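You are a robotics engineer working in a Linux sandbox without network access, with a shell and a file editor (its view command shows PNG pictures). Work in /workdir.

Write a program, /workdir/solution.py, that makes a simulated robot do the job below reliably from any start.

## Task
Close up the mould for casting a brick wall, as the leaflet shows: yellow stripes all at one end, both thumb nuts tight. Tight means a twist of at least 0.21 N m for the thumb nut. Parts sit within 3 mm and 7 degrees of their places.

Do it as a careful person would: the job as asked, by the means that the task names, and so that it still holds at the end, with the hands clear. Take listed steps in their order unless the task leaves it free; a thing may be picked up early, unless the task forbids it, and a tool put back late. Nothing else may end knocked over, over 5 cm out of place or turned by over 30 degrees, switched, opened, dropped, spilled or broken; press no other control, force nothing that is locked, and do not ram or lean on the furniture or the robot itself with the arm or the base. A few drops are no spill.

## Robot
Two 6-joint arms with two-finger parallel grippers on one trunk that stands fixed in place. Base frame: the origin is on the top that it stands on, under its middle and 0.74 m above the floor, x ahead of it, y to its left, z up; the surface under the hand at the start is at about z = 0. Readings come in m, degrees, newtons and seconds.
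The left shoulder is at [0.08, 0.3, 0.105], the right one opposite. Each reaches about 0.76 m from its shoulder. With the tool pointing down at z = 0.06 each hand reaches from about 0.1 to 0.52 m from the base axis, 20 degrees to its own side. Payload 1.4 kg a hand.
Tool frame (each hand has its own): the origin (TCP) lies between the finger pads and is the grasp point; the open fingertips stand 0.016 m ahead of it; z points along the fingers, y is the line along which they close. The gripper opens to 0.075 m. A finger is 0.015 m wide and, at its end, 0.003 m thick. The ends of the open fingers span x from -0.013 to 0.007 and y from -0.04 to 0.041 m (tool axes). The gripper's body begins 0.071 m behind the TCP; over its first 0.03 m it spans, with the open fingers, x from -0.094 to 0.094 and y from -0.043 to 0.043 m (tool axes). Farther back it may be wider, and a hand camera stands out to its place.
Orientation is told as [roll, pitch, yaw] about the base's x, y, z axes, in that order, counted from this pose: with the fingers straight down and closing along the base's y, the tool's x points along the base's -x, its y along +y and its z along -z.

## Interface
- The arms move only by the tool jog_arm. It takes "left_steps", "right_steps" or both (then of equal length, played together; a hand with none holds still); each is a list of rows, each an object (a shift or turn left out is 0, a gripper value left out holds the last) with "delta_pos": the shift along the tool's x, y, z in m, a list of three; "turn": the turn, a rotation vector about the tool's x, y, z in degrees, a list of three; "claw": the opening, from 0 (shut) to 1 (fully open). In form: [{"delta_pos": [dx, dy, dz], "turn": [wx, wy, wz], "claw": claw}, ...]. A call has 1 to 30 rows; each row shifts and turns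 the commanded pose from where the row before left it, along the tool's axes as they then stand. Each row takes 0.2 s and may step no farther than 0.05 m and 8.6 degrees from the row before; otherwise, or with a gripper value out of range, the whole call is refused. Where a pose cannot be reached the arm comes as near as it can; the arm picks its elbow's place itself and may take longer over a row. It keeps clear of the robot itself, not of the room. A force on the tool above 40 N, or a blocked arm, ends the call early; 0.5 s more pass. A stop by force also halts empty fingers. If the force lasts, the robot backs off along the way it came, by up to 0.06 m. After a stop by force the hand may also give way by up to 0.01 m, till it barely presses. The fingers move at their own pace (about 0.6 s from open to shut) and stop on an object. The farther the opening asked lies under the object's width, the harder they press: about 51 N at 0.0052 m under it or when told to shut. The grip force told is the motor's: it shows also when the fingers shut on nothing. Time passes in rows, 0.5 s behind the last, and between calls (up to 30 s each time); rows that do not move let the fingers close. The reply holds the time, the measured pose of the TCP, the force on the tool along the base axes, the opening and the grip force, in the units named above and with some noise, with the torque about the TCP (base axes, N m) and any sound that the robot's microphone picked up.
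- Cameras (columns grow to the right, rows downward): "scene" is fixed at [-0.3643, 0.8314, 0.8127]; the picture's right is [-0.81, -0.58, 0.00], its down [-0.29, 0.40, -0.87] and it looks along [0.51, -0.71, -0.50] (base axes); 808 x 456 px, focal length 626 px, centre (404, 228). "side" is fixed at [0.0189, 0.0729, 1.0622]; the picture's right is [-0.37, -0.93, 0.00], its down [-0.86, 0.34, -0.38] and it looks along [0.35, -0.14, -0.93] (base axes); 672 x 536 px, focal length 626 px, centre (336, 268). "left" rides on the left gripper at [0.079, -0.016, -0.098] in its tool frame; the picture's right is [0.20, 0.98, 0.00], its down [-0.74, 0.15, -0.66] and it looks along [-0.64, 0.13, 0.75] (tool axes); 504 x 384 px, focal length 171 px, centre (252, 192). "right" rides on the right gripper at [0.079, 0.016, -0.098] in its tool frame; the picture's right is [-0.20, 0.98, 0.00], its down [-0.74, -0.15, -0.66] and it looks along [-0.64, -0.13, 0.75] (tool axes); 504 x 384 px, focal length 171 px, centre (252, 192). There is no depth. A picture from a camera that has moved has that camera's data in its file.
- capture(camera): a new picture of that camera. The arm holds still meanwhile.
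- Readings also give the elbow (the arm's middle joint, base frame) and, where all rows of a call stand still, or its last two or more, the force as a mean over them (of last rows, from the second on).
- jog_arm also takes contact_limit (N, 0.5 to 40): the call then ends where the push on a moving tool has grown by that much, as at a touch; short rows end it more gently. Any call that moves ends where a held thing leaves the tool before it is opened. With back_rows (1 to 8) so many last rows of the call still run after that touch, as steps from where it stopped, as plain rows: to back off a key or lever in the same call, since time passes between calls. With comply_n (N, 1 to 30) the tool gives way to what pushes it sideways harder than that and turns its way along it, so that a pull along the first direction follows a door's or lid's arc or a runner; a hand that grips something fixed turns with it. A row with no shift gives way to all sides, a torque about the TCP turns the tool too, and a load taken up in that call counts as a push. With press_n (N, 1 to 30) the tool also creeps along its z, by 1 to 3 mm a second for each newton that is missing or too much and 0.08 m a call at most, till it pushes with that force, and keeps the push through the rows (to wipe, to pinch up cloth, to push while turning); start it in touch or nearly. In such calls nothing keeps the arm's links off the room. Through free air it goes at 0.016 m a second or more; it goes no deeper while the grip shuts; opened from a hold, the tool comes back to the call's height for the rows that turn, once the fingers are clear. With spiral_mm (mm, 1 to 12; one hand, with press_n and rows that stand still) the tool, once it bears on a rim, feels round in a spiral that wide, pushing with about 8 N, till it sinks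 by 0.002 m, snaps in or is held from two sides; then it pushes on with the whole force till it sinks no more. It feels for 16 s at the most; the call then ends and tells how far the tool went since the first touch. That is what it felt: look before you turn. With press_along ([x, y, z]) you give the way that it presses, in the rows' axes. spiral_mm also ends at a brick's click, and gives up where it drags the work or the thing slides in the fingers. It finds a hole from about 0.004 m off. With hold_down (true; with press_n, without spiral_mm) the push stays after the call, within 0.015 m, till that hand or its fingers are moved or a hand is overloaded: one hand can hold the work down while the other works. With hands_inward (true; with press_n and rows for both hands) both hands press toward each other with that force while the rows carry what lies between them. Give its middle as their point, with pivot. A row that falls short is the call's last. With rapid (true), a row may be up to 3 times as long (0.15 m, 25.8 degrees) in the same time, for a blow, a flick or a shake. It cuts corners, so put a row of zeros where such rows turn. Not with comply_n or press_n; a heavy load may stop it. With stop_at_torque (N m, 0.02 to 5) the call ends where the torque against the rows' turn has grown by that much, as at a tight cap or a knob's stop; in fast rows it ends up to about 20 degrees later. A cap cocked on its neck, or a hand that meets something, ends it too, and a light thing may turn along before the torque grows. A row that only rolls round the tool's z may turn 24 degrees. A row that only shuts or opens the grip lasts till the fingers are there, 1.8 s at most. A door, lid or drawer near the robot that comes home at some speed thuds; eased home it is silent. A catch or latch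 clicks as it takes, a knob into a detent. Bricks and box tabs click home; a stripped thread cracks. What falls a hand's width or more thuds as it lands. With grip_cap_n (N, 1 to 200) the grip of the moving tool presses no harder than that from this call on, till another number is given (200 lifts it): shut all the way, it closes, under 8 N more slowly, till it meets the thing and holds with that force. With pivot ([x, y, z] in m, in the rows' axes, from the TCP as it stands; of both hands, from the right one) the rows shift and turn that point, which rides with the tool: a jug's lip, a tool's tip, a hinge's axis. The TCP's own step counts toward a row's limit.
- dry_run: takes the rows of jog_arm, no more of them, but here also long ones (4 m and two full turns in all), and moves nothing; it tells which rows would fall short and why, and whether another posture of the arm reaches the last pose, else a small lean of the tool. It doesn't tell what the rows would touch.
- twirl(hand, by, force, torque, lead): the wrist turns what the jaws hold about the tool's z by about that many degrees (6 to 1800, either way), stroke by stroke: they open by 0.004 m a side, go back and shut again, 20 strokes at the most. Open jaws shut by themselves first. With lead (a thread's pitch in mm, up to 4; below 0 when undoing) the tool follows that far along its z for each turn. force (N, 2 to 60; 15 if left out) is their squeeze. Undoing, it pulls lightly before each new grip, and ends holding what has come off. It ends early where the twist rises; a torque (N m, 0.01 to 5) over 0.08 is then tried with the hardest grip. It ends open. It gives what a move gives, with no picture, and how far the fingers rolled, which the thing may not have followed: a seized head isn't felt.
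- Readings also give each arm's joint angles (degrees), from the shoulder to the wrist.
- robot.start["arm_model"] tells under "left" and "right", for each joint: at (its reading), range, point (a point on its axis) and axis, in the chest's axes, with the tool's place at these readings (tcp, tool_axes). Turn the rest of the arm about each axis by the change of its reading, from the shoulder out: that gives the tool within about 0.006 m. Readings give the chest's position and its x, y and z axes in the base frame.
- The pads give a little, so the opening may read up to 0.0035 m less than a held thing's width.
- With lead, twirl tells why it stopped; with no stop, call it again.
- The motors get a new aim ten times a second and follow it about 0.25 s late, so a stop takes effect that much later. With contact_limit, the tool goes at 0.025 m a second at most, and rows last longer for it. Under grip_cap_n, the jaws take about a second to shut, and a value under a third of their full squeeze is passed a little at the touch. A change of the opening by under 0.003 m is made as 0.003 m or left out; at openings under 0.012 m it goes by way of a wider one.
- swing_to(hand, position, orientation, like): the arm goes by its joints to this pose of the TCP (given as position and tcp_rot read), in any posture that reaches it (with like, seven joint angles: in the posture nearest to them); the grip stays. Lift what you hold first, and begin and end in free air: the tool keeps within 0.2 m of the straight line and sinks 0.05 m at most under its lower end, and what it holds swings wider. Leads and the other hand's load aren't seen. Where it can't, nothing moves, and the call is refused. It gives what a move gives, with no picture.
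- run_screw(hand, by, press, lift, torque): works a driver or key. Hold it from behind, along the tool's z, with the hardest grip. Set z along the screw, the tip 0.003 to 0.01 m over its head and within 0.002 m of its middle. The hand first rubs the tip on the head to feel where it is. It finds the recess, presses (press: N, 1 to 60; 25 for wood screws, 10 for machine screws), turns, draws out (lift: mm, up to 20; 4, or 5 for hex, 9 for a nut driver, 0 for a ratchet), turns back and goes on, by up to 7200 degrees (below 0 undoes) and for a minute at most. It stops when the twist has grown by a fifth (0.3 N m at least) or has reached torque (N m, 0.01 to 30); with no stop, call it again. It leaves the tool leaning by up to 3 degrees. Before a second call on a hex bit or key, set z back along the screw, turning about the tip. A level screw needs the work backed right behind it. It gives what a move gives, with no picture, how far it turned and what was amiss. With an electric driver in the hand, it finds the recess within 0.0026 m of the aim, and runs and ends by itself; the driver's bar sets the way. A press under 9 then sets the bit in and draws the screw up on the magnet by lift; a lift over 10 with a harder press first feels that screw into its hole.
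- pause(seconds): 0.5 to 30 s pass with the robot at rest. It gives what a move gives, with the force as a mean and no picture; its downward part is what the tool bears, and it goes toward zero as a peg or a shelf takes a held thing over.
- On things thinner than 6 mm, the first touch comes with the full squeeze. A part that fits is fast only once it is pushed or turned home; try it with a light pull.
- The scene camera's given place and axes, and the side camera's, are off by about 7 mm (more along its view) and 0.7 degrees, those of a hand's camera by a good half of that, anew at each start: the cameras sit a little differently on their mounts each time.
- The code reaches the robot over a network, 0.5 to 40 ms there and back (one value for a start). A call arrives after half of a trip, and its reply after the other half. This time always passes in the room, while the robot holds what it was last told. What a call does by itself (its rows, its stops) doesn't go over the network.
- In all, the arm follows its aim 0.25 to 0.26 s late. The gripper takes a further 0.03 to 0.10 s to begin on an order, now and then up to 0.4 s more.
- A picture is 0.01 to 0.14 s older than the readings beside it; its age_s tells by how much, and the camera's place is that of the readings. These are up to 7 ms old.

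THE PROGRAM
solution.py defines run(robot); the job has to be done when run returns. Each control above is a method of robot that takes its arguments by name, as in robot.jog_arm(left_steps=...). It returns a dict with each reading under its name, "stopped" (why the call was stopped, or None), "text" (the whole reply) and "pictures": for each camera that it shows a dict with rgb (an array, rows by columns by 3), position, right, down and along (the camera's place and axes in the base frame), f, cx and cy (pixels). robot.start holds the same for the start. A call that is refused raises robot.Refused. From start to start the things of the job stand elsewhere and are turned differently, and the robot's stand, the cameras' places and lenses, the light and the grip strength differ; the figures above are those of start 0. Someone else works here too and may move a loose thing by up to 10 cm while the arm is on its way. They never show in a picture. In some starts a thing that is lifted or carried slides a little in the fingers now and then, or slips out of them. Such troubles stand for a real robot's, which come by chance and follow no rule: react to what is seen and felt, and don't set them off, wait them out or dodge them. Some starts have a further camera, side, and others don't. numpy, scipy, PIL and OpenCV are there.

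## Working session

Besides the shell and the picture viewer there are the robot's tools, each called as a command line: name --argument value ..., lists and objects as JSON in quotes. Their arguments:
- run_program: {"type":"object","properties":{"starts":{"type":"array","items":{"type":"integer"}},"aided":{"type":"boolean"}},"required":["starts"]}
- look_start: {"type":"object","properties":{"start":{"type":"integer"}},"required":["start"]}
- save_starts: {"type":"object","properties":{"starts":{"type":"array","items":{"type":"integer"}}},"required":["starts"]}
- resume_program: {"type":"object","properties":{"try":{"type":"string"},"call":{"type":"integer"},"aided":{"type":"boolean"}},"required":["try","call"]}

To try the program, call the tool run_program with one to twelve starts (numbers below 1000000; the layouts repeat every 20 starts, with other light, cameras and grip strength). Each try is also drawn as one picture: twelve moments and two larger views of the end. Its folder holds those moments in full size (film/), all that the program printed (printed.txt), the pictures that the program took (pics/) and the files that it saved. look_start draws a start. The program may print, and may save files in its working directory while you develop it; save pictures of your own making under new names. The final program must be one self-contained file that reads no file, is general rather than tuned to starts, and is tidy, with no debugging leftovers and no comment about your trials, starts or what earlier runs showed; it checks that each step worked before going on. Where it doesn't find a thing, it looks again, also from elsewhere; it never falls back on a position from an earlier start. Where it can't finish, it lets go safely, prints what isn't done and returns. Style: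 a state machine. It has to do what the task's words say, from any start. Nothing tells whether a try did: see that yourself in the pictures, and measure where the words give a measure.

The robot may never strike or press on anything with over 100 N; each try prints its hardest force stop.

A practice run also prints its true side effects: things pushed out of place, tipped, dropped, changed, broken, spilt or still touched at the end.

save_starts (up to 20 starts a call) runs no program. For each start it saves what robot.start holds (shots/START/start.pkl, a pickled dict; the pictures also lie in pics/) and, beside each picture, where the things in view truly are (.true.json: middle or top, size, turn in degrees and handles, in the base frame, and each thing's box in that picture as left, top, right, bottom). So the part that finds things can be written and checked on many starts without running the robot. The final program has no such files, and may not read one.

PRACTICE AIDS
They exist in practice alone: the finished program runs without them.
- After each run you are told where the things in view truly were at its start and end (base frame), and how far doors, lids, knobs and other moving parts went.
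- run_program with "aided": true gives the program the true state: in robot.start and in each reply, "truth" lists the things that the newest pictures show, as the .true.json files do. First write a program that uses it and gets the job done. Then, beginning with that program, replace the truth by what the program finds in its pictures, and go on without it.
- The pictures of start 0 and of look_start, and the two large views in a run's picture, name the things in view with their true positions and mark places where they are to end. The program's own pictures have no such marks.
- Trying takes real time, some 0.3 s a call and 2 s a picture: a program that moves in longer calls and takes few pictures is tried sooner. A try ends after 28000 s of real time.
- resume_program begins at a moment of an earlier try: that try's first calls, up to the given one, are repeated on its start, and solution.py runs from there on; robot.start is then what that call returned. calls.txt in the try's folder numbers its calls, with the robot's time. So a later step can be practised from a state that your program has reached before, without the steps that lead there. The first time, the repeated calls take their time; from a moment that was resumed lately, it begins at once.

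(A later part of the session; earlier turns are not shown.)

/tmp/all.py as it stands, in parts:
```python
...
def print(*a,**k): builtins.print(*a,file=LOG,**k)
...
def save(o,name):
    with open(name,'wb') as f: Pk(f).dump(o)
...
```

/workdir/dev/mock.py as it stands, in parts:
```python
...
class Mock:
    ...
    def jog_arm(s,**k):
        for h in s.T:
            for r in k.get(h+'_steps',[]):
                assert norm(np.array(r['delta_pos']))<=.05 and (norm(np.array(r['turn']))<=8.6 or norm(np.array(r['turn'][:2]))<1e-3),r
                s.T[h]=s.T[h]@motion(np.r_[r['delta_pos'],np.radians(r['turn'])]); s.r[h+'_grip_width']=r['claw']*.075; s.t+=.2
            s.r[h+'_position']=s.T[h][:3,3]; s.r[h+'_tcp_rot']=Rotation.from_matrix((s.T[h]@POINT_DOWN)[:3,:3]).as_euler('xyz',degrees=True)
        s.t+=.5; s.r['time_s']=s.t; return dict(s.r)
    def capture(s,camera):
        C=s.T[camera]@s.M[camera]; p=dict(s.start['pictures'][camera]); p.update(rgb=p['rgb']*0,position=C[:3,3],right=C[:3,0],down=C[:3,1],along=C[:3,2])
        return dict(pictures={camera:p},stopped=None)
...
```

```bash
cd /workdir && cat src/d_arm.py
```

```text
from c_views import *


# ---------------------------------------------------------------------------
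# One arm: moving it, and learning from its pictures where it truly is.
# ---------------------------------------------------------------------------

class Trouble(Exception):
    """A step went wrong; the state machine decides what to try next."""


class Dropped(Trouble):
    """The load has left the fingers."""


# What is learnt about an arm, and how large each error is likely to be.
FOOT, FOOT_TILT, ZEROS, SAG, CAMERA = slice(0, 3), slice(3, 5), slice(5, 11), slice(11, 15), slice(15, 21)
ERROR_SIZES = np.r_[0.03, 0.03, 0.004, np.array([0.4, 1.2, 1, 0.7, 0.7, 2.5, 2, 2.5, 0.05, 0.05, 0.2, 0.2]) * DEG,
                    0.004, 0.003, 0.005, [0.4 * DEG] * 3]
USUAL_SAG = np.array([0.04, 0.0, 0.4, 1.15]) * DEG
USUAL_GRAIN = 1.0
CAMERA_DOUBT = np.r_[[0.7 * MM] * 3, [0.2 * DEG] * 3]


def gravity_torques(side, joints):
    """What the arm's own weight puts on its second to fifth joint."""
    frames = link_frames(side, joints)
    at = [frame[..., :3, 3] for frame in frames]
    ahead = frames[-1][..., :3, 2]
    weights = [(12.8, (at[1] + at[2]) / 2), (9.8, (at[2] + at[3]) / 2), (4.4, at[4]),
               (3.9, at[4] + 0.02 * ahead), (5.9, at[4] + 0.09 * ahead)]
    return np.stack([sum(weight * (np.cross(UP, centre - at[joint]) * frames[joint][..., :3, axis]).sum(-1)
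                         for weight, centre in weights[joint - 1:])
                     for joint, axis in ((1, 1), (2, 1), (3, 1), (4, 0))], -1)


def eased(count):
    """Shares of a way, for rows that start and end gently."""
    ramp = np.minimum(np.minimum(np.arange(1, count + 1), np.arange(count, 0, -1)) - 0.4, 2.0)
    return np.cumsum(ramp) / ramp.sum()


class Arm:
    def __init__(self, robot, side):
        self.robot, self.side, self.reply = robot, side, robot.start
        self.aim = self.reading
        self.claw = min(self.width / FULL_OPENING, 1.0)
        self.lens = robot.start["pictures"][side]
        self.told_mount = inverse(self.reading) @ camera_pose(self.lens)
        self.stand = np.eye(4)
        self.errors = np.zeros(len(ERROR_SIZES))
        self.sightings = []
        self.calibrated = False
        self.mat_colour = None
        self.shots = 0
        self.correction = np.eye(4)
        self.held = None

    @property
    def reading(self):
        return read_pose(self.reply, self.side)

    @property
    def width(self):
        return self.reply[self.side + "_grip_width"]

    @property
    def force(self):
        return np.array(self.reply.get(self.side + "_mean force", self.reply[self.side + "_force"]))

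    @property
    def torque(self):
        return np.array(self.reply[self.side + "_wrist_torque"])

    @property
    def fell_short(self):
        return "out of reach" in self.reply["text"]

    @property
    def joints(self):
        return self.true_joints(joints_for(self.side, self.reading), self.errors)

    @property
    def pose(self):
        return self.correction @ self.frames(self.joints)[-1]

    @property
    def load(self):
        """The held thing in the world."""
        return Thing(self.held.kind, self.pose @ self.held.pose)

    @property
    def mount(self):
        return self.told_mount @ motion(self.errors[CAMERA])

    @property
    def shoulder(self):
        return carry(self.root(self.errors), [SHOULDER[self.side]])[0]

    def root(self, errors):
        return self.stand @ about(SHOULDER[self.side] * [1, 1, 0], motion(np.r_[errors[FOOT], errors[FOOT_TILT], 0]))

    def true_joints(self, joints, errors):
        joints = joints + errors[ZEROS]
        joints[..., 1:5] += (USUAL_SAG + errors[SAG]) * gravity_torques(self.side, joints)
        return joints

    def told_joints(self, joints):
        return 2 * joints - self.true_joints(joints - self.errors[ZEROS], self.errors) - self.errors[ZEROS]

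    def frames(self, joints):
        root = self.root(self.errors)
        return [root @ frame for frame in link_frames(self.side, joints)]

    def joints_at(self, pose):
        return joints_for(self.side, inverse(self.root(self.errors)) @ pose)

    def room(self, joints):
        return joint_room(joints - self.errors[ZEROS])

    def told_pose(self, pose):
        joints = self.joints_at(inverse(self.correction) @ pose)
        if self.room(joints).min() < -1 * DEG:
            raise Trouble(f"the {self.side} arm cannot reach that far")
        return tool_pose(self.side, self.told_joints(joints))

    def beads(self, joints, opening, load=None):
        """Balls that fill the arm, and the load (a thing in the tool's frame) if there is one."""
        frames, hand = self.frames(joints), hand_beads(self.side, opening)
        if load:
            hand = np.vstack([hand, moved_beads(load.pose, part_beads(load.kind))])
        return np.concatenate([moved_beads(frames[-1], hand)]
                              + [moved_beads(frames[link], balls) for link, balls in LINK_BEADS.items()], -2)

    def play(self, poses, opening=None, pressing=False, **options):
        """Send told poses as rows. Unless pressing, the next rows start from where the tool came to rest."""
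        if opening is not None:
            self.claw = float(np.clip(opening / FULL_OPENING, 0, 1))
        for first in range(0, len(poses), 30):
            chain = np.array([self.aim, *poses[first:first + 30]])
            rows = [{"delta_pos": step[:3].tolist(), "turn": (step[3:] / DEG).tolist(), "claw": self.claw}
                    for step in step_of(inverse(chain[:-1]) @ chain[1:])]
            self.reply = self.robot.jog_arm(**{self.side + "_steps": rows}, **options)
            ended = self.reply["stopped"] or self.fell_short
            self.aim = chain[-1] if pressing and not ended else self.reading
            if self.held and self.width < self.held.width - 4 * MM:
                raise Dropped(f"the {self.held.kind.name} slipped out of the {self.side} hand")
            if ended:
                break
        return self.reply["stopped"]

    def follow(self, way):
        """Move through true joint angles, slowing down at each; false if the robot balks before the end."""
        self.correction = np.eye(4)
        calls = [[]]
        for start, end in zip(way, way[1:]):
            told = self.told_joints(np.linspace(start, end, 200))
            poses = tool_pose(self.side, told)
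            steps = step_of(inverse(poses[:-1]) @ poses[1:])
            rows = np.r_[0, np.cumsum(np.maximum(norm(steps[:, :3]) / 0.035, norm(steps[:, 3:]) / (7.5 * DEG)))]
            legs = int(rows[-1] // 27) + 1
            for leg in range(legs):
                marks = (leg + eased(int(np.ceil(rows[-1] / legs)) + 2)) * rows[-1] / legs
                if len(calls[-1]) + len(marks) > 30:
                    calls.append([])
                stops = np.stack([np.interp(marks, rows, angle) for angle in told.T], -1)
                calls[-1] += list(tool_pose(self.side, stops))
        for poses in calls:
            if self.play(poses, pressing=poses is not calls[-1]):
                raise Trouble(f"the {self.side} arm was stopped on its way: {self.reply['stopped']}")
            if self.fell_short:
                return norm(self.joints - way[-1]) < 4 * DEG
        return True

    def slide(self, pose, stride=0.012, **options):
        """Move in a straight line to a true pose."""
        end = self.told_pose(pose)
        step = step_of(inverse(self.aim) @ end)
        count = int(max(norm(step[:3]) / stride, norm(step[3:]) / (5 * DEG))) + 2
        return self.play(between(self.aim, end, eased(count)), **options)

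    def set_fingers(self, opening, **options):
        return self.play([self.aim] * 3, opening, **options)

    def photograph(self):
        """A picture; from a grainy camera the mean of several."""
        shots = [self.robot.capture(camera=self.side)["pictures"][self.side] for _ in range(self.shots or 2)]
        frames = np.float32([shot["rgb"] for shot in shots])
        if not self.shots:
            difference = frames[0] - frames[1] * frames[0].mean() / frames[1].mean()
            grain = cv2.GaussianBlur(difference.mean(-1), (0, 0), 1).std()
            self.shots = int(np.clip(np.round((grain / USUAL_GRAIN) ** 2), 1, 4))
            print("grain", self.side, grain, self.shots)  # dbg
        return dict(shots[-1], rgb=frames.mean(0))

    def look(self):
        picture = self.photograph()
        told = joints_for(self.side, camera_pose(picture) @ inverse(self.told_mount))
        view = View(picture, self.camera_at(told, self.errors))
        view.add_hand(self.mount, self.width, 2 if self.calibrated else 8)
        view.arm, view.told, view.mat_colour = self, told, self.mat_colour
        self.place(view)
        if self.calibrated:
            self.correction = view.pose @ inverse(self.camera_at(told, self.errors))
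        return view

    def place(self, view):
        """Work out where the picture was taken, and remember it where the grid leaves no doubt."""
        view.pose = self.camera_at(view.told, self.errors)
        if len(view.lines[0]) < 40:
            return
        if self.calibrated:
            fixed = fit_to_grid(view, CAMERA_DOUBT, GRID_SPAN, (2, 1.5, 1, 0.7, 0.5, 0.4))
        else:
            square_up(view)
            fixed = fit_to_grid(view, 40 * CAMERA_DOUBT, ANY_SPAN, (3, 2, 1, 0.7, 0.5, 0.4, 0.4))
        if fixed and not self.held and len(self.sightings) < 40:
            self.sightings.append((view.told, view.pose))

    def camera_at(self, told, errors):
        tool = tool_pose(self.side, self.true_joints(told, errors))
        return self.root(errors) @ tool @ self.told_mount @ motion(errors[CAMERA])

    def calibrate(self):
        """Fit the arm's errors to the camera poses that the grid gave; return each pose's misfit."""
        told, seen = map(np.array, zip(*self.sightings))

        def misfit(errors):
            model = self.camera_at(told, errors)
            gap = (model - seen)[:, :3, 3]
            gap[:, :2] = wrap(gap[:, :2], GRID)
            return np.c_[gap, step_of(model @ inverse(seen))[:, 3:]] / CAMERA_DOUBT

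        for scale in (100, 30, 10, 5, 3, 3):
            error = misfit(self.errors)
            slope = np.stack([(misfit(self.errors + probe) - error).ravel() * 1e4
                              for probe in np.diag(ERROR_SIZES) * 1e-4], -1)
            weighted = slope.T * np.repeat(1 / (1 + np.mean(error ** 2, 1) / scale ** 2) ** 2, 6)
            step = np.linalg.solve(weighted @ slope + np.eye(len(self.errors)),
                                   -weighted @ error.ravel() - self.errors / ERROR_SIZES)
            self.errors = self.errors + step * ERROR_SIZES
        return np.sqrt(np.mean(misfit(self.errors) ** 2, 1))
```

```bash
cd /workdir && sed -n 562,576p runs/040_start249/calls.txt; cat runs/039_start209/solution.py; cat runs/039_start209/printed.txt | cut -c1-900
```

```text
562 893.4 s jog_arm
563 898.2 s jog_arm
564 898.2 s capture
565 899.6 s jog_arm
566 899.6 s capture
567 900.7 s jog_arm
568 900.7 s capture
569 902.5 s jog_arm
570 903.8 s jog_arm
571 909.4 s jog_arm
572 910.4 s jog_arm
573 911.7 s jog_arm
574 913.6 s jog_arm
575 913.6 s capture
576 917.1 s jog_arm
def run(robot):
    print("\n".join(l for l in robot.start["text"].split("\n") if not l.startswith(("left", "chest")))[:900])
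    for c in ("scene","right"):
        robot.capture(camera=c)
time_s: 927.1
right_position: [0.2813, -0.0945, 0.0899]
right_tcp_rot: [-13.0, -79.2, 73.7]
right_force: [0.3, -0.9, 2.4]
right_mean force: [-0.57, -1.03, 3.96]
right_wrist_torque: [-0.23, 0.16, 0.03]
right_grip_width: 0.0263
right_gripper_force: 52.7
right_joint angles: [26.6, -30.0, 0.0, 171.4, -38.8, 56.8, -9.4]
right_elbow: [-0.04, -0.3498, 0.334]
right joints allow a turn about the tool's z of: [130.0, -30.0]
the right tool went since the first touch: [0.0001, -0.0034, -0.0094]
stops so far: 1, the hardest at 53 N
stopped in row 3 (right hand): the force on the tool passed its limit at 53 N (the readings are from after the stop); the commanded pose is now the measured one
```

```bash
cd /workdir && cat > solution.py <<'E'
import numpy as np
from scipy.spatial.transform import Rotation as R
def show(tag, r):
    print("---", tag)
    print("\n".join(l for l in r["text"].split("\n") if not l.startswith(("left", "chest", "truth")))[:1000])
    for t in r.get("truth", []) or []:
        if any(k in str(t.get("name")) for k in ("cup", "plate")):
            print({k: v for k, v in t.items() if k not in ("box",)})
def run(robot):
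    show("start", robot.start)
    for c in ("scene", "right"):
        r = robot.capture(camera=c)
    show("cap", r)
    r = robot.pause(seconds=1)
    rot = R.from_euler("xyz", r["right_tcp_rot"], degrees=True).as_matrix() @ np.diag([-1, 1, -1])
    rows = [{"delta_pos": [0, 0, 0], "turn": [0, 0, 0]}] * 3
    r = robot.jog_arm(right_steps=rows, press_n=5, spiral_mm=2, press_along=(-rot[2]).tolist())
    show("spiral", r)
    for c in ("scene", "right"):
        r = robot.capture(camera=c)
    show("cap", r)
    print(robot.start.get("arm_model", {}).get("right"))
E
grep -n "LIMITS\|def joint_room" -A3 src/*.py | head -40
```

```text
src/a_geometry.py:163:def joint_room(joints):
src/a_geometry.py-164-    """How far the nearest joint is from its stop, from a stretched elbow, or from a wrist over the shoulder."""
src/a_geometry.py-165-    room = np.minimum(joints - JOINT_RANGE[:, 0], JOINT_RANGE[:, 1] - joints).min(-1)
src/a_geometry.py-166-    pitches = np.cumsum(joints[..., 1:4], -1) + [0, ELBOW_ZERO, 0]
```

resume_program --try "040_start249" --call 570 --aided true

```text
start 249: the program ran to its end; ended at 912 s after 6 calls; force stops 1, the hardest at 41 N; side effects: wm funnel is still touched; picture: runs/041_start249/film.png
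truly, at the start (base frame, m): mould clamp base middle [0.24, -0.11, 0.04], turned -159.0 degrees; lower mould half middle [0.173, 0.079, 0.009], turned -13.0 degrees; window core middle [0.452, -0.032, 0.013], turned -114.0 degrees; door core middle [0.349, 0.064, 0.013], turned 42.0 degrees; window core middle [0.299, 0.018, 0.013], turned -160.0 degrees; round vent core middle [0.331, -0.25, 0.013], turned -125.0 degrees; upper mould half middle [0.425, 0.084, 0.008], turned -96.0 degrees; plywood clamp plate middle [0.431, -0.175, 0.015], turned -90.0 degrees; pressure collar middle [0.205, -0.254, 0.005], turned -126.0 degrees; pressure collar middle [0.479, -0.318, 0.005], turned 72.0 degrees; pouring cup middle [0.462, -0.452, 0.011], turned 105.0 degrees; air riser middle [0.168, -0.306, 0.019], turned -134.0 degrees; air riser middle [0.368, -0.468, 0.019], turned 70.0 degrees; thumb nut middle [0.504, -0.415, 0.008], turned 124.0 degrees; thumb nut middle [0.363, -0.4, 0.008], turned 103.0 degrees; slate roof middle [0.431, 0.285, 0.026], turned -90.0 degrees
truly, at the end (base frame, m): mould clamp base middle [0.237, -0.116, 0.04], turned -163.0 degrees; lower mould half middle [0.237, -0.116, 0.018], turned -163.0 degrees; door core middle [0.244, -0.111, 0.026], turned -163.0 degrees; window core middle [0.273, -0.109, 0.026], turned -73.0 degrees; round vent core middle [0.198, -0.135, 0.026], turned -36.0 degrees; upper mould half middle [0.238, -0.117, 0.035], turned -162.0 degrees; plywood clamp plate middle [0.237, -0.115, 0.048], turned -163.0 degrees; pressure collar middle [0.329, -0.087, 0.058], turned -117.0 degrees; pressure collar middle [0.146, -0.144, 0.058], turned 180.0 degrees; pouring cup middle [0.293, -0.097, 0.062], turned 166.0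 degrees; air riser middle [0.176, -0.12, 0.062], turned -108.0 degrees; air riser middle [0.184, -0.147, 0.062], turned -5.0 degrees; thumb nut middle [0.145, -0.144, 0.07], turned 123.0 degrees; thumb nut middle [0.329, -0.088, 0.07], turned 90.0 degrees; grooved timber post middle [0.261, 0.323, 0.041], turned -90.0 degrees; grooved timber post middle [0.261, 0.275, 0.041], turned -90.0 degrees
160.0, 'tilt': 0, 'foot_top_z': [0.043, 0.053]}
{'name': 'pouring cup', 'centre': [0.294, -0.088, 0.071], 'size': [0.028, 0.028, 0.036], 'yaw': 161.0, 'tilt': 2, 'foot_top_z': [0.052, 0.089]}
--- cap
taken
{'name': 'plywood clamp plate', 'centre': [0.239, -0.11, 0.048], 'size': [0.224, 0.054, 0.01], 'yaw': -160.0, 'tilt': 0, 'foot_top_z': [0.043, 0.053]}
{'name': 'pouring cup', 'centre': [0.294, -0.088, 0.071], 'size': [0.028, 0.028, 0.036], 'yaw': 161.0, 'tilt': 2, 'foot_top_z': [0.052, 0.089]}
--- spiral
time_s: 911.9
right_position: [0.282, -0.0989, 0.0875]
right_tcp_rot: [-12.8, -78.1, 72.9]
right_force: [-2.3, -4.5, 2.3]
right_mean force: [-0.83, -1.66, 4.48]
right_wrist_torque: [-0.15, 0.09, -0.03]
right_grip_width: 0.0267
right_gripper_force: 52.9
right_joint angles: [25.7, -31.1, 0.0, 171.2, -36.1, 56.7, -10.4]
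right_elbow: [-0.045, -0.351, 0.3312]
right joints allow a turn about the tool's z of: [120.0, -30.0]
the right tool went since the first touch: [0.0001, -0.0082, -0.0098]
stops so far: 1, the hardest at 41 N
stopped in row 3 (right hand): the force on the tool passed its limit at 41 N (the readings are from after the stop); the commanded pose is now the measured one
{'name': 'plywood clamp plate', 'centre': [0.237, -0.115, 0.048], 'size': [0.224, 0.054, 0.01], 'yaw': -163.0, 'tilt': 0, 'foot_top_z': [0.043, 0.053]}
{'name': 'pouring cup', 'centre': [0.293, -0.097, 0.062], 'size': [0.028, 0.028, 0.036], 'yaw': 166.0, 'tilt': 5, 'foot_top_z': [0.043, 0.081]}
--- cap
taken
{'name': 'plywood clamp plate', 'centre': [0.237, -0.115, 0.048], 'size': [0.224, 0.054, 0.01], 'yaw': -163.0, 'tilt': 0, 'foot_top_z': [0.043, 0.053]}
{'name': 'pouring cup', 'centre': [0.293, -0.097, 0.062], 'size': [0.028, 0.028, 0.036], 'yaw': 166.0, 'tilt': 5, 'foot_top_z': [0.043, 0.081]}
{'at': [0.22, 24.92, 0.0, 72.8, 81.89, 89.87, 0.36], 'range': [[-148.0, 173.0], [-88.0, 118.0], [0.0, 0.0], [2.0, 175.0], [-88.0, 88.0], [2.0, 178.0], [-118.0, 118.0]], 'point': [[0.06, -0.3, -0.0409], [0.08, -0.2999, 0.0], [0.08, -0.2999, 0.0], [0.1912, -0.2995, 0.2395], [0.4421, -0.2985, 0.266], [0.4821, -0.2984, 0.1923], [0.4428, -0.2985, 0.1567]], 'axis': [[0.0, 0.0, 1.0], [-0.0038, 1.0, 0.0], [0.0, 0.0, 0.0], [-0.0038, 1.0, 0.0], [-0.0038, 1.0, 0.0], [-1.0, -0.0038, -0.0067], [0.0067, 0.0023, -1.0]], 'slides': [False, False, False, False, False, False, False], 'tcp': [0.3997, -0.2981, 0.0254], 'tool_axes': [[-1.0, 0.0025, -0.0067], [0.0025, 1.0, 0.0023], [0.0067, 0.0023, -1.0]]}
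```

```bash
cd /workdir && head -22 runs/041_start249/printed.txt | cut -c1-200; ls runs/041_start249/pics; sed -n 105,175p src/a_geometry.py
```

```text
--- start
time_s: 903.8
right_position: [0.2831, -0.0904, 0.0972]
right_tcp_rot: [-3.2, -72.1, 63.8]
right_force: [-2.4, -3.3, 4.8]
right_wrist_torque: [-0.11, 0.07, 0.03]
right_grip_width: 0.027
right_gripper_force: 53.2
right_joint angles: [29.1, -32.9, 0.0, 162.6, -19.0, 60.4, -11.6]
right_elbow: [-0.048, -0.3601, 0.3273]
right joints allow a turn about the tool's z of: [130.0, -90.0]
{'name': 'plywood clamp plate', 'centre': [0.239, -0.11, 0.048], 'size': [0.224, 0.054, 0.01], 'yaw': -160.0, 'tilt': 0, 'foot_top_z': [0.043, 0.053]}
{'name': 'pouring cup', 'centre': [0.294, -0.088, 0.071], 'size': [0.028, 0.028, 0.036], 'yaw': 161.0, 'tilt': 2, 'foot_top_z': [0.052, 0.089]}
--- cap
taken
{'name': 'plywood clamp plate', 'centre': [0.239, -0.11, 0.048], 'size': [0.224, 0.054, 0.01], 'yaw': -160.0, 'tilt': 0, 'foot_top_z': [0.043, 0.053]}
{'name': 'pouring cup', 'centre': [0.294, -0.088, 0.071], 'size': [0.028, 0.028, 0.036], 'yaw': 161.0, 'tilt': 2, 'foot_top_z': [0.052, 0.089]}
--- spiral
time_s: 911.9
right_position: [0.282, -0.0989, 0.0875]
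right_tcp_rot: [-12.8, -78.1, 72.9]
right_force: [-2.3, -4.5, 2.3]
621_scene.json
621_scene.png
622_right.json
622_right.png
625_scene.json
625_scene.png
626_right.json
626_right.png


def cube_of_shifts(reach, count):
    return np.array(list(itertools.product(np.linspace(-reach, reach, count), repeat=3)))


def about(point, pose):
    """The same turn and shift, made about a point instead of the origin."""
    return shift(*point) @ pose @ shift(*-point)


# ---------------------------------------------------------------------------
# Arm kinematics. Joint angles are signed as on the right arm.
# ---------------------------------------------------------------------------

POINT_DOWN = np.diag([-1.0, 1.0, -1.0, 1.0])
SHOULDER = {"left": np.array([0.06, 0.3, 0.105]), "right": np.array([0.06, -0.3, 0.105])}
SHOULDER_OUT, UPPER_ARM, FOREARM, WRIST = 0.02, 0.264, 0.2522, 0.074
ELBOW_ZERO = -13.76 * DEG
WRIST_IN_TOOL = np.array([-0.044, 0.0, -0.1663])
JOINT_RANGE = np.array([[-148, 148], [-88, 118], [2, 175], [-88, 88], [2, 178], [-118, 118]]) * DEG
FULL_OPENING = 0.075
FINGERTIP = 0.016


def link_frames(side, joints):
    """The frames after each of the six joints, and last the tool's."""
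    q = np.moveaxis(np.asarray(joints), -1, 0)
    turret = shift(*SHOULDER[side]) @ turn(2, q[0])
    upper = turret @ shift(SHOULDER_OUT) @ turn(1, q[1])
    fore = upper @ shift(z=UPPER_ARM) @ turn(1, q[2] + ELBOW_ZERO)
    wrist = fore @ shift(z=FOREARM) @ turn(1, q[3] - ELBOW_ZERO)
    swivel = wrist @ shift(z=WRIST) @ turn(0, q[4] - np.pi / 2)
    roll = swivel @ turn(2, q[5])
    return turret, upper, fore, wrist, swivel, roll, roll @ shift(*-WRIST_IN_TOOL)


def tool_pose(side, joints):
    return link_frames(side, joints)[-1]


def joints_for(side, pose):
    """The joint angles for a tool pose; NaN where the arm is too short."""
    wrist = pose[..., :3, 3] + pose[..., :3, :3] @ WRIST_IN_TOOL - SHOULDER[side]
    heading = np.arctan2(wrist[..., 1], wrist[..., 0])
    local = turn(2, -heading) @ pose
    swivel = -np.arcsin(np.clip(local[..., 1, 2], -1, 1))
    pitch = np.arctan2(local[..., 0, 2], local[..., 2, 2]) % (2 * np.pi)
    roll = yaw_of(turn(0, -swivel) @ turn(1, -pitch) @ local)
    out = norm(wrist[..., :2]) - SHOULDER_OUT - WRIST * np.sin(pitch)
    up = wrist[..., 2] - WRIST * np.cos(pitch)
    cosine = (out ** 2 + up ** 2 - UPPER_ARM ** 2 - FOREARM ** 2) / (2 * UPPER_ARM * FOREARM)
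    bend = np.arccos(np.where(np.abs(cosine) <= 1, cosine, np.nan))
    lift = np.arctan2(out, up) - np.arctan2(FOREARM * np.sin(bend), UPPER_ARM + FOREARM * cosine)
    elbow = bend - ELBOW_ZERO
    return np.stack([heading, lift, elbow, pitch - lift - elbow, swivel + np.pi / 2, roll], -1)


def joint_room(joints):
    """How far the nearest joint is from its stop, from a stretched elbow, or from a wrist over the shoulder."""
    room = np.minimum(joints - JOINT_RANGE[:, 0], JOINT_RANGE[:, 1] - joints).min(-1)
    pitches = np.cumsum(joints[..., 1:4], -1) + [0, ELBOW_ZERO, 0]
    wrist_out = SHOULDER_OUT + np.sin(pitches) @ [UPPER_ARM, FOREARM, WRIST]
    room = np.min([room, joints[..., 2] + ELBOW_ZERO - 10 * DEG, (wrist_out - 0.06) / UPPER_ARM], 0)
    return np.nan_to_num(room, nan=-1.0)


def read_pose(reply, side):
    pose = shift(*reply[side + "_position"])
    pose[:3, :3] = Rotation.from_euler("xyz", reply[side + "_tcp_rot"], degrees=True).as_matrix()
    return pose @ POINT_DOWN
```

View /workdir/runs/041_start249/film/11_912s.png

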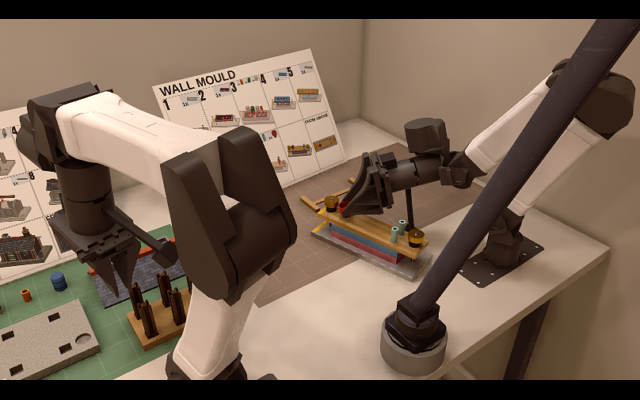

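```bash
cd /workdir && python3 -c "
from PIL import Image
a=[Image.open(f'runs/041_start249/pics/{n}_scene.png').crop((380,90,700,350)).resize((640,520),Image.LANCZOS) for n in (621,625)]
o=Image.new('RGB',(1280,520)); o.paste(a[0],(0,0)); o.paste(a[1],(640,0)); o.save('/tmp/z.png')"; grep -n "def hand_beads" -B32 -A22 src/b_shapes.py; grep -n "def arm_clearance" -A22 src/*.py
```

```text
177-
178-# Slices through a finger: z, back edge, front edge and thickness in the tool's frame.
179-FINGER = np.array([[16, -5, 6, 3], [0, -15, 7, 8], [-20, -29, 9, 13], [-40, -46, 11, 20],
180-                   [-58, -94, 12, 26], [-71, -94, 12, 26]]) * MM
181-
182-
183-def beads(start, end, radius, gap=1.0):
184-    """Balls along a line, as rows of x, y, z and radius."""
185-    centres = spaced(start, end, radius * gap)
186-    return np.c_[centres, np.full(len(centres), radius)]
187-
188-
189-def finger_beads():
190-    rows, z = [], FINGERTIP - 1.5 * MM
191-    while z > FINGER[-1, 0]:
192-        back, front, thickness = (np.interp(-z, -FINGER[:, 0], FINGER[:, k]) for k in (1, 2, 3))
193-        radius = thickness / 2
194-        rows.append(beads([back + radius * 0.8, radius, z], [front - radius * 0.8, radius, z], radius, 1.8))
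195-        z -= max(radius * 1.3, 3 * MM)
196-    return np.vstack(rows)
197-
198-
199-FINGER_BEADS = finger_beads()
200-HAND_BEADS = np.vstack([beads([-0.078, y, -0.088], [-0.006, y, -0.088], 0.019) for y in (-0.03, 0, 0.03)]
201-                       + [beads([-0.044, 0, -0.11], [-0.044, 0, -0.17], 0.035),
202-                          beads([0, 0, -0.125], [0.07, 0, -0.125], 0.016)])
203-LINK_BEADS = {1: beads([0, 0, 0.14], [0, 0, UPPER_ARM - 0.05], 0.04),
204-              2: np.vstack([beads([0, -0.043, 0], [0, 0.043, 0], 0.059),
205-                            beads([-0.055, 0, 0.02], [0, 0, FOREARM], 0.038)]),
206-              3: np.vstack([beads([0, 0, 0], [0, 0, WRIST], 0.038), beads([-0.068, 0, WRIST], [0, 0, WRIST], 0.042)])}
207-
208-
209:def hand_beads(side, opening):
210-    fingers = FINGER_BEADS + [0, opening / 2, 0, 0]
211-    camera = [0.088, 0.016 if side == "right" else -0.016, -0.107, 0.022]
212-    return np.vstack([fingers, fingers * [1, -1, 1, 1], HAND_BEADS, camera])
213-
214-
215-def part_beads(kind):
216-    rows = []
217-    for solid in kind.solids:
218-        radius = solid.half.min()
219-        room = np.maximum(solid.half - radius * (1 if solid.round else 0.8), 0)
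220-        axes = [spaced(-reach, reach, radius * 1.2) for reach in room]
221-        centres = np.stack(np.meshgrid(*axes), -1).reshape(-1, 3)
222-        if solid.round:
223-            centres[:, :2] = unit(centres[:, :2]) * np.minimum(norm(centres[:, :2]), room[0])[:, None]
224-        rows.append(np.c_[centres + solid.middle, np.full(len(centres), radius)])
225-    return np.vstack(rows)
226-
227-
228-def moved_beads(pose, balls):
229-    centres = carry(pose, balls[..., :3])
230-    return np.concatenate([centres, np.broadcast_to(balls[..., 3:], centres.shape[:-1] + (1,))], -1)
231-
src/e_planning.py:28:def arm_clearance(arm, joints, balls, obstacles, limit=0.04):
src/e_planning.py-29-    """The clearance of balls on the arm from the obstacles, and of the hand from the robot's own body."""
src/e_planning.py-30-    true, told = arm.frames(joints), link_frames(arm.side, arm.told_joints(joints))
src/e_planning.py-31-    hand = moved_beads(inverse(true[-1]), balls[..., :-LINK_COUNT, :])
src/e_planning.py-32-    own = [clearance(moved_beads(inverse(frames[1]) @ frames[-1], hand), UPPER_ARM_SHAPE, limit, -1)
src/e_planning.py-33-           for frames in (true, told)]
src/e_planning.py-34-    own.append(clearance(moved_beads(told[-1], hand), GUARDED_STAND, limit, -1))
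src/e_planning.py-35-    return np.min([*own, clearance(balls, obstacles, limit)], 0)
src/e_planning.py-36-
src/e_planning.py-37-
src/e_planning.py-38-def hand_poses(arm, spots, lean=0.0, roll=0.0, side_lean=0.0):
src/e_planning.py-39-    """Tool poses at the spots, leaning outward and sideways from straight down and rolled from the arm's heading."""
src/e_planning.py-40-    heading = np.arctan2(*(spots - arm.shoulder)[..., 1::-1].T)
src/e_planning.py-41-    return (flat(spots[..., 0], spots[..., 1], heading, spots[..., 2]) @ turn(1, -lean) @ turn(0, side_lean)
src/e_planning.py-42-            @ POINT_DOWN @ turn(2, roll))
src/e_planning.py-43-
src/e_planning.py-44-
src/e_planning.py-45-def high_poses(arm, count, random):
src/e_planning.py-46-    """Joint angles that put the hand somewhere over the table."""
src/e_planning.py-47-    heading, out = random.uniform(-2.2, 2.2, count), random.uniform(0.12, 0.55, count)
src/e_planning.py-48-    spots = np.c_[arm.shoulder[:2] + out[:, None] * np.c_[np.cos(heading), np.sin(heading)],
src/e_planning.py-49-                  random.uniform(0.06, 0.24, count)]
src/e_planning.py-50-    angles = random.uniform([-20, -115, -22], [50, 115, 22], (count, 3)) * DEG
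```

View /tmp/z.png

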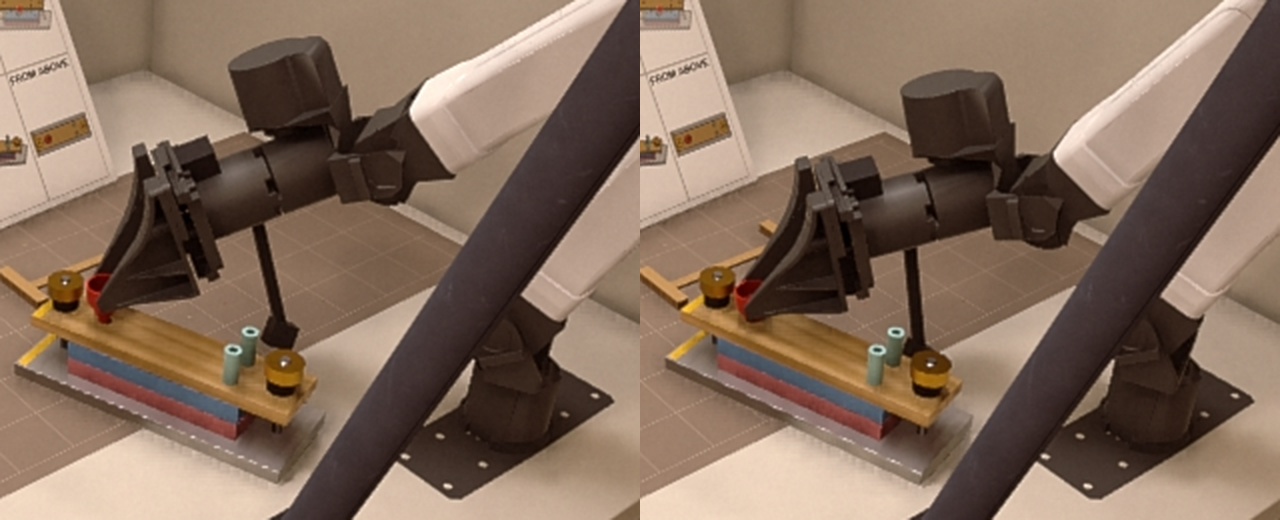

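```bash
cd /workdir && cp dev/final_040.py solution.py && cat dev/mc.py; cat dev/sub.py; cat build.py | head -60; cat dev/lg.sh
```

```text
exec(open('/workdir/dev/ck.py').read())
import time,builtins
rng=np.random.default_rng(int(sys.argv[1])); T0=time.time(); L=[]
for d in sorted(glob.glob('/workdir/runs/02[789]_*')):
    seen=set(); lines=open(d+'/log.txt').read().split('\n')
    for a,b in zip(lines,lines[1:]):
        m=re.match(r'\[(\d+) \d+s\] plan',a)
        if m and not re.search('mould|plate',b): L.append((d,int(m[1])+0))
print(len(L))
while time.time()-T0<float(sys.argv[2]):
    d,n=L[rng.integers(len(L))]
    try: job=restore(f'{d}/ck/{n}.pkl')[0]
    except Exception as e: continue
    pl=job.place; seat=job.seat
    if not job.move or job.move.part not in job.loose or job.move.part.kind.large or job.move.part.kind is not seat.kind: continue
    part=job.move.part; k=part.kind; ways=ways_to_lie(k); obs=pl.obstacles(pl.right,[part],pl.rest_joints(pl.left))
    for _ in range(100):
        w=rng.integers(len(ways)); pose=flat(*(part.middle[:2]+rng.normal(0,.045,2)),rng.uniform(0,7))@ways[w]
        if clearance(moved_beads(pose,part_beads(k)),obs,.01,-1)>0: break
    part.pose=pose; at=(inverse(pl.stand)@pose)[:2,3]; t=time.time(); chain=[]; near=clearance(moved_beads(pose,part_beads(k)),obs,.05,-1)
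    os.makedirs('/workdir/dev/mc',exist_ok=True); name=f'{sys.argv[1]}_{int(time.time()-T0)}'; save(job,f'/workdir/dev/mc/{name}.pkl')
    for step in range(4):
        end=job.seat_pose(seat); mv=Planner(pl,part).plan(end,hover_height(seat,end))
        chain.append(f'{mv.arm.side[0]}{mv.cost:.0f}')
        if not np.isfinite(mv.cost) or mv.spot is None: break
        part.pose=mv.spot
    ok=np.isfinite(mv.cost) and mv.spot is None
    print('ok ' if ok else 'BAD',name,d[-3:],k.name,'way',w,(at*1000).round(),'near',round(near*1000),*chain,f'{time.time()-t:.0f}s',flush=True)
def sub(f,a,b,n=1):
    f='/workdir/src/'+[x for x in __import__('os').listdir('/workdir/src') if x.startswith(f+'_')][0] if len(f)==1 else f
    s=open(f).read(); assert s.count(a)>=1,(f,a); open(f,'w').write(s.replace(a,b) if n==0 else s.replace(a,b,n))
import sys,glob,re
parts=[]
for f in sorted(glob.glob('/workdir/src/[a-z]_*.py')):
    s=re.sub(r'^from [a-z]_\w+ import \*\n','',open(f).read(),flags=re.M)
    if len(sys.argv)==1: s=re.sub(r'^.*# dbg\n','',s,flags=re.M)
    parts.append(s.strip('\n'))
for f in sys.argv[1:]:
    parts.append(f if '=' in f else open(f'/workdir/dev/{f}.py').read())
open('/workdir/solution.py','w').write('\n\n\n'.join(parts)+'\n')
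#!/bin/bash
# usage: lg.sh run [grep pattern]
for d in /workdir/runs/$1*; do echo "## $(basename $d)"; grep -v '^\[[0-9]* [0-9]*s\]\|^    \|^  File' $d/log.txt | sed 's/  */ /g; s/\[ /[/g; s/\b0\.0\b/0/g' | grep -E "${2:-.}" | cut -c1-${W:-170}; done
```

```bash
cd /workdir && cat dev/ck.py; cat dev/wrap.py | head -80; nproc; free -g | head -2; ls runs/036_start209/ck | wc -l; grep -n "plan\|==" runs/036_start209/log.txt | tail -12; grep -n "def ways_to_lie" -A25 src/*.py
```

```text
import sys,glob,re,os,subprocess
_s=''
for f in sorted(glob.glob('/workdir/src/[a-z]_*.py')): _s+=re.sub(r'^from [a-z]_\w+ import \*\n','',open(f).read(),flags=re.M)+'\n'
open('/tmp/all.py','w').write(_s+open('/workdir/dev/wrap.py').read()); os.chdir('/workdir/dev')
exec(compile(open('/tmp/all.py').read(),'/tmp/all.py','exec'))
np.set_printoptions(precision=2)
def R(run): return sorted(glob.glob(f'/workdir/runs/{run}*'))[0]
def job_at(run,n): return restore(f'{R(run)}/ck/{n}.pkl')[0]
def nt(run,n): return restore(f'{R(run)}/nt/{n}.pkl')
def show(name,im): cv2.imwrite(f'/workdir/v/{name}.png',np.ascontiguousarray(im[...,::-1]))
def grid(ims,cols):
    h=max(i.shape[0] for i in ims); w=max(i.shape[1] for i in ims)
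    ims=[np.pad(i,((0,h-i.shape[0]),(0,w-i.shape[1]),(0,0))) for i in ims]; ims+=[ims[0]*0]*(-len(ims)%cols)
    return np.vstack([np.hstack(ims[i:i+cols]) for i in range(0,len(ims),cols)])
def overlay(v,things,size=400,pad=12,others=(),dots=True,label='',box=None):
    if box is None:
        c=v.project(carry(things[0].pose,things[0].kind.corners))[0]; box=np.r_[c.min(0)-pad,c.max(0)+pad]
    x0,y0,x1,y1=np.clip(box,[0,0,4,4],[500,380,504,384]).astype(int); k=size/max(x1-x0,y1-y0,1)
    im=cv2.resize(np.uint8(v.rgb[y0:y1,x0:x1]),None,fx=k,fy=k,interpolation=cv2.INTER_CUBIC)
    for i,t in enumerate(things if dots else []):
        for q in (v.project(seen_edges(v,t,[*things,*others])[0])[0]-[x0,y0]+.5)*k-.5:
            if 0<=q[0]<im.shape[1]-1 and 0<=q[1]<im.shape[0]-1: cv2.circle(im,(int(round(q[0])),int(round(q[1]))),int(k>5),(0,255,255) if i==0 else (255,0,255),-1)
    cv2.putText(im,label,(2,12),0,.45,(255,255,0),1); return im
def notes(run,ns,cols=4,**k): show('a',grid([overlay(v,T,label=f'{n} {tag}',**k) for n in ns for v,tag,T in [nt(run,n)]],cols))
def org(s): return np.r_[np.array({2:(0,-.3),3:(-.05,-.25),5:(0,-.2),6:(0,-.1),7:(-.05,0),9:(0,-.05),13:(-.1,-.1),15:(-.05,-.1),16:(-.1,0),19:(0,-.2)}.get(s%20,(0,0)))+[.235,.185],0]
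def scatter(x,y,c,lab='',S=420):
    im=np.full((S,S,3),255,np.uint8); x0,x1,y0,y1=x.min(),x.max(),y.min(),y.max()
    for a,b,k in zip(x,y,c): cv2.circle(im,(int(15+(a-x0)/(x1-x0)*(S-30)),int(S-15-(b-y0)/(y1-y0)*(S-45))),2,(220,0,0) if k else (0,160,0),-1)
    cv2.putText(im,f'{lab} x {x0:.0f}..{x1:.0f} y {y0:.0f}..{y1:.0f}',(3,14),0,.45,(0,0,0),1); im[-1]=im[:,-1]=0; return im
import re, pickle, time, traceback, os, sys, io, glob, builtins
np.set_printoptions(suppress=True,linewidth=200,precision=1,floatmode='fixed',sign='-')
MD=np.array([1000]*3+[1/DEG]*3)
RESUME=None; STOP=None; START=None; SHOW=0
LOG=open('log.txt','w',buffering=1) if os.path.basename(os.getcwd())!='dev' else sys.stdout
def print(*a,**k): builtins.print(*a,file=LOG,**k)
class Spy:
    def __init__(s, robot):
        s.robot=robot; s.start=robot.start; s.Refused=robot.Refused; s.n=0; s.t=0; s.truths=[]
    def __getattr__(s,name):
        f=getattr(s.robot,name)
        def call(**k):
            prev=s.__dict__.get('last'); r=f(**k); s.n+=1
            if name!='capture': s.last=r
            if 'out of reach' in r['text'] and prev:
                sd='left' if 'left_steps' in k else 'right'; P=read_pose(prev,sd); J=[]
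                for row in k[sd+'_steps']: P=P@motion(np.r_[row['delta_pos'],np.array(row['turn'])*DEG]); J.append(joints_for(sd,P)/DEG)
                print('   [reach]',s.n,[l for l in r['text'].split('\n') if 'out of reach' in l][0][50:400],np.round(J)[:,3].astype(int),np.round(J)[:,4].astype(int))
            0; s.t=r.get('time_s',s.t)
            if name=='capture':
                p=r['pictures'][k['camera']]; os.makedirs('im',exist_ok=True); p['path']=os.path.abspath(f'im/{s.n}.png')
                if r.get('truth'): s.truths.append((s.n,[{k:t.get(k) for k in('name','centre','yaw','tilt','foot_top_z')} for t in r['truth'] if t['name'] in NAMES]))
            if r.get('stopped'): print('   [stop]',s.n,name,r['stopped'])
            for l in r['text'].split('\n'):
                if l and not l.startswith(('left_','right_','chest','time_s','stopped','left joints','right joints','the right tool went','the left tool went')) and name!='capture' and l[:12] not in s.__dict__.setdefault('odd',[]):
                    print('   [text]',s.n,l[:150])
                    if not any(w in l.lower() for w in('sound','heard','thud','click','crack')): s.odd.append(l[:12])
            return r
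        return call
_vi=View.__init__
def _init(s,p,pose):
    _vi(s,p,pose); s.path=p.get('path')
    if s.path: cv2.imwrite(s.path,np.uint8(np.round(s.rgb)))
View.__init__=_init
def _get(s):
    d={k:v for k,v in s.__dict__.items() if k not in('rgb','logs','lines','gradient','grain','tints')}
    for k in('free','robot'): d[k]=cv2.imencode('.png',d[k])[1]
    return d
def _set(s,d):
    s.__dict__.update(d); s.rgb=cv2.imread(s.path)
    for k in('free','robot'): s.__dict__[k]=cv2.imdecode(d[k],0)
View.__getstate__=_get; View.__setstate__=_set
ALLK={k.name:k for k in globals().values() if isinstance(k,Kind)}
class Pk(pickle.Pickler):
    def persistent_id(s,o):
        if isinstance(o,Spy): return 'robot'
        if isinstance(o,Kind): return o.name
        if isinstance(o,type) and globals().get(o.__name__) is o and o.__name__[0].isupper() and o is not Rotation: return 'c:'+o.__name__
        if isinstance(o,dict) and 'pictures' in o: return pickle.dumps({k:v for k,v in o.items() if k not in('pictures','truth','text')})
        if isinstance(o,dict) and 'rgb' in o and 'cx' in o: return pickle.dumps(dict(o,rgb=None))
class Up(pickle.Unpickler):
    robot=None
    def persistent_load(s,i):
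        if isinstance(i,bytes): i=pickle.loads(i); return dict(i,rgb=np.zeros((384,504,3),np.uint8)) if 'rgb' in i else i
        return s.robot if i=='robot' else globals()[i[2:]] if i[:2]=='c:' else ALLK[i]
def save(o,name):
    with open(name,'wb') as f: Pk(f).dump(o)
def restore(name,robot=None):
    u=Up(open(name,'rb')); u.robot=robot; return u.load()
class Done(BaseException): pass
def checkpoint(job,state):
    os.makedirs('ck',exist_ok=True); n=job.robot.n
    save((job,state.__name__),f'ck/{n}.pkl'); print(f'[{n} {job.robot.t:.0f}s] {state.__name__}')
    if STOP and STOP(job,state.__name__): raise Done
def note(view,tag,things,*a):
    os.makedirs('nt',exist_ok=True); n=os.path.basename(view.path)[:-4]
    save((view,tag,things),f'nt/{n}.pkl'); print(' ',n,tag,*a)
def keep(views,tag,before,others,thing):
    os.makedirs('kp',exist_ok=True); save((views,tag,before,others,thing),f'kp/{os.path.basename(views[0].path)[:-4]}.pkl')
DROP=None; NUM=int(re.search(r'start(\d+)',os.getcwd())[1]) if re.search(r'start(\d+)',os.getcwd()) else 0; RNG=np.random.default_rng(NUM)
_carry=Job.carry
def carry_(self):
    if DROP and self.seat.tries<2 and DROP(self):
        arm=self.arm; way=free_way(arm,arm.joints_at(self.aim_for(hover_height(self.seat,self.seat_pose(self.seat)))),self.place.obstacles(arm),self.place.random)
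        if way is not None:
            u=RNG.random()**2*(len(way)-1); i=int(u); arm.follow([*way[:i+1],way[i]+(u-i)*(way[i+1]-way[i])])
            held,arm.held=arm.held,None; print('INJECT',held.kind.name,round(u/(len(way)-1),2),arm.pose[:3,3]*1000)
            arm.play([arm.aim]*3,arm.width+.012); arm.set_fingers(0); arm.held=held; raise Dropped('injected')
    return _carry(self)
carry_.__name__='carry'; Job.carry=carry_
2
               total        used        free      shared  buff/cache   available
Mem:               3           0           3           0           0           3
158
322:== run_down right 230 lean 0
341:== snug right 230 lean 0
360:== snug right 230 lean 0
373:== tighten right 230 lean 0
381:[754 991s] plan
382:== air riser right 0.5 lean 15 
398:[795 1054s] plan
399:== air riser right 6.1 lean 60 
419:[822 1087s] plan
420:== air riser right 0.2 lean 8 
442:[850 1114s] plan
443:== pouring cup right 6.1 lean 68 
src/f_finding.py:209:def ways_to_lie(kind):
src/f_finding.py-210-    """The poses that a thing can come to rest in with its middle over the origin; upright first."""
src/f_finding.py-211-    turns = [np.eye(4)]
src/f_finding.py-212-    if kind.topples:
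src/f_finding.py-213-        slope = 0.0
src/f_finding.py-214-        if kind.period == 0:
src/f_finding.py-215-            rims = norm(kind.corners[:, :2]), kind.corners[:, 2]
src/f_finding.py-216-            angles = np.arange(0, 40) * DEG
src/f_finding.py-217-            heights = [np.max(rims[0] * np.cos(a) - (rims[1] - 0.6 * kind.size[2]) * np.sin(a)) for a in angles]
src/f_finding.py-218-            slope = angles[np.argmax(np.diff(heights) > 0)]
src/f_finding.py-219-        turns += [turn(1, np.pi / 2 - slope)] + [turn(0, np.pi / 2)] * (kind.period == np.pi)
src/f_finding.py-220-    if kind.upends:
src/f_finding.py-221-        turns.append(turn(1, np.pi))
src/f_finding.py-222-    return [shift(*-Thing(kind, way).foot) @ way for way in turns]
src/f_finding.py-223-
src/f_finding.py-224-
src/f_finding.py-225-def poses_near(kind, spot, yaw):
src/f_finding.py-226-    """Poses in which a thing may rest with its foot at the spot."""
src/f_finding.py-227-    if kind.large:
src/f_finding.py-228-        return flat(*spot[:2], yaw + np.array([-3, -1.5, 0, 1.5, 3]) * DEG, spot[2])
src/f_finding.py-229-    poses = []
src/f_finding.py-230-    for way in ways_to_lie(kind):
src/f_finding.py-231-        span = (np.pi if kind.two_ended else 2 * np.pi) if 0.1 < tilt_of(way) < 3 else kind.period
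src/f_finding.py-232-        poses += list(flat(*spot[:2], np.arange(0, span + 1e-3 * (span == 0), 15 * DEG), spot[2]) @ way)
src/f_finding.py-233-    return poses
src/f_finding.py-234-
```

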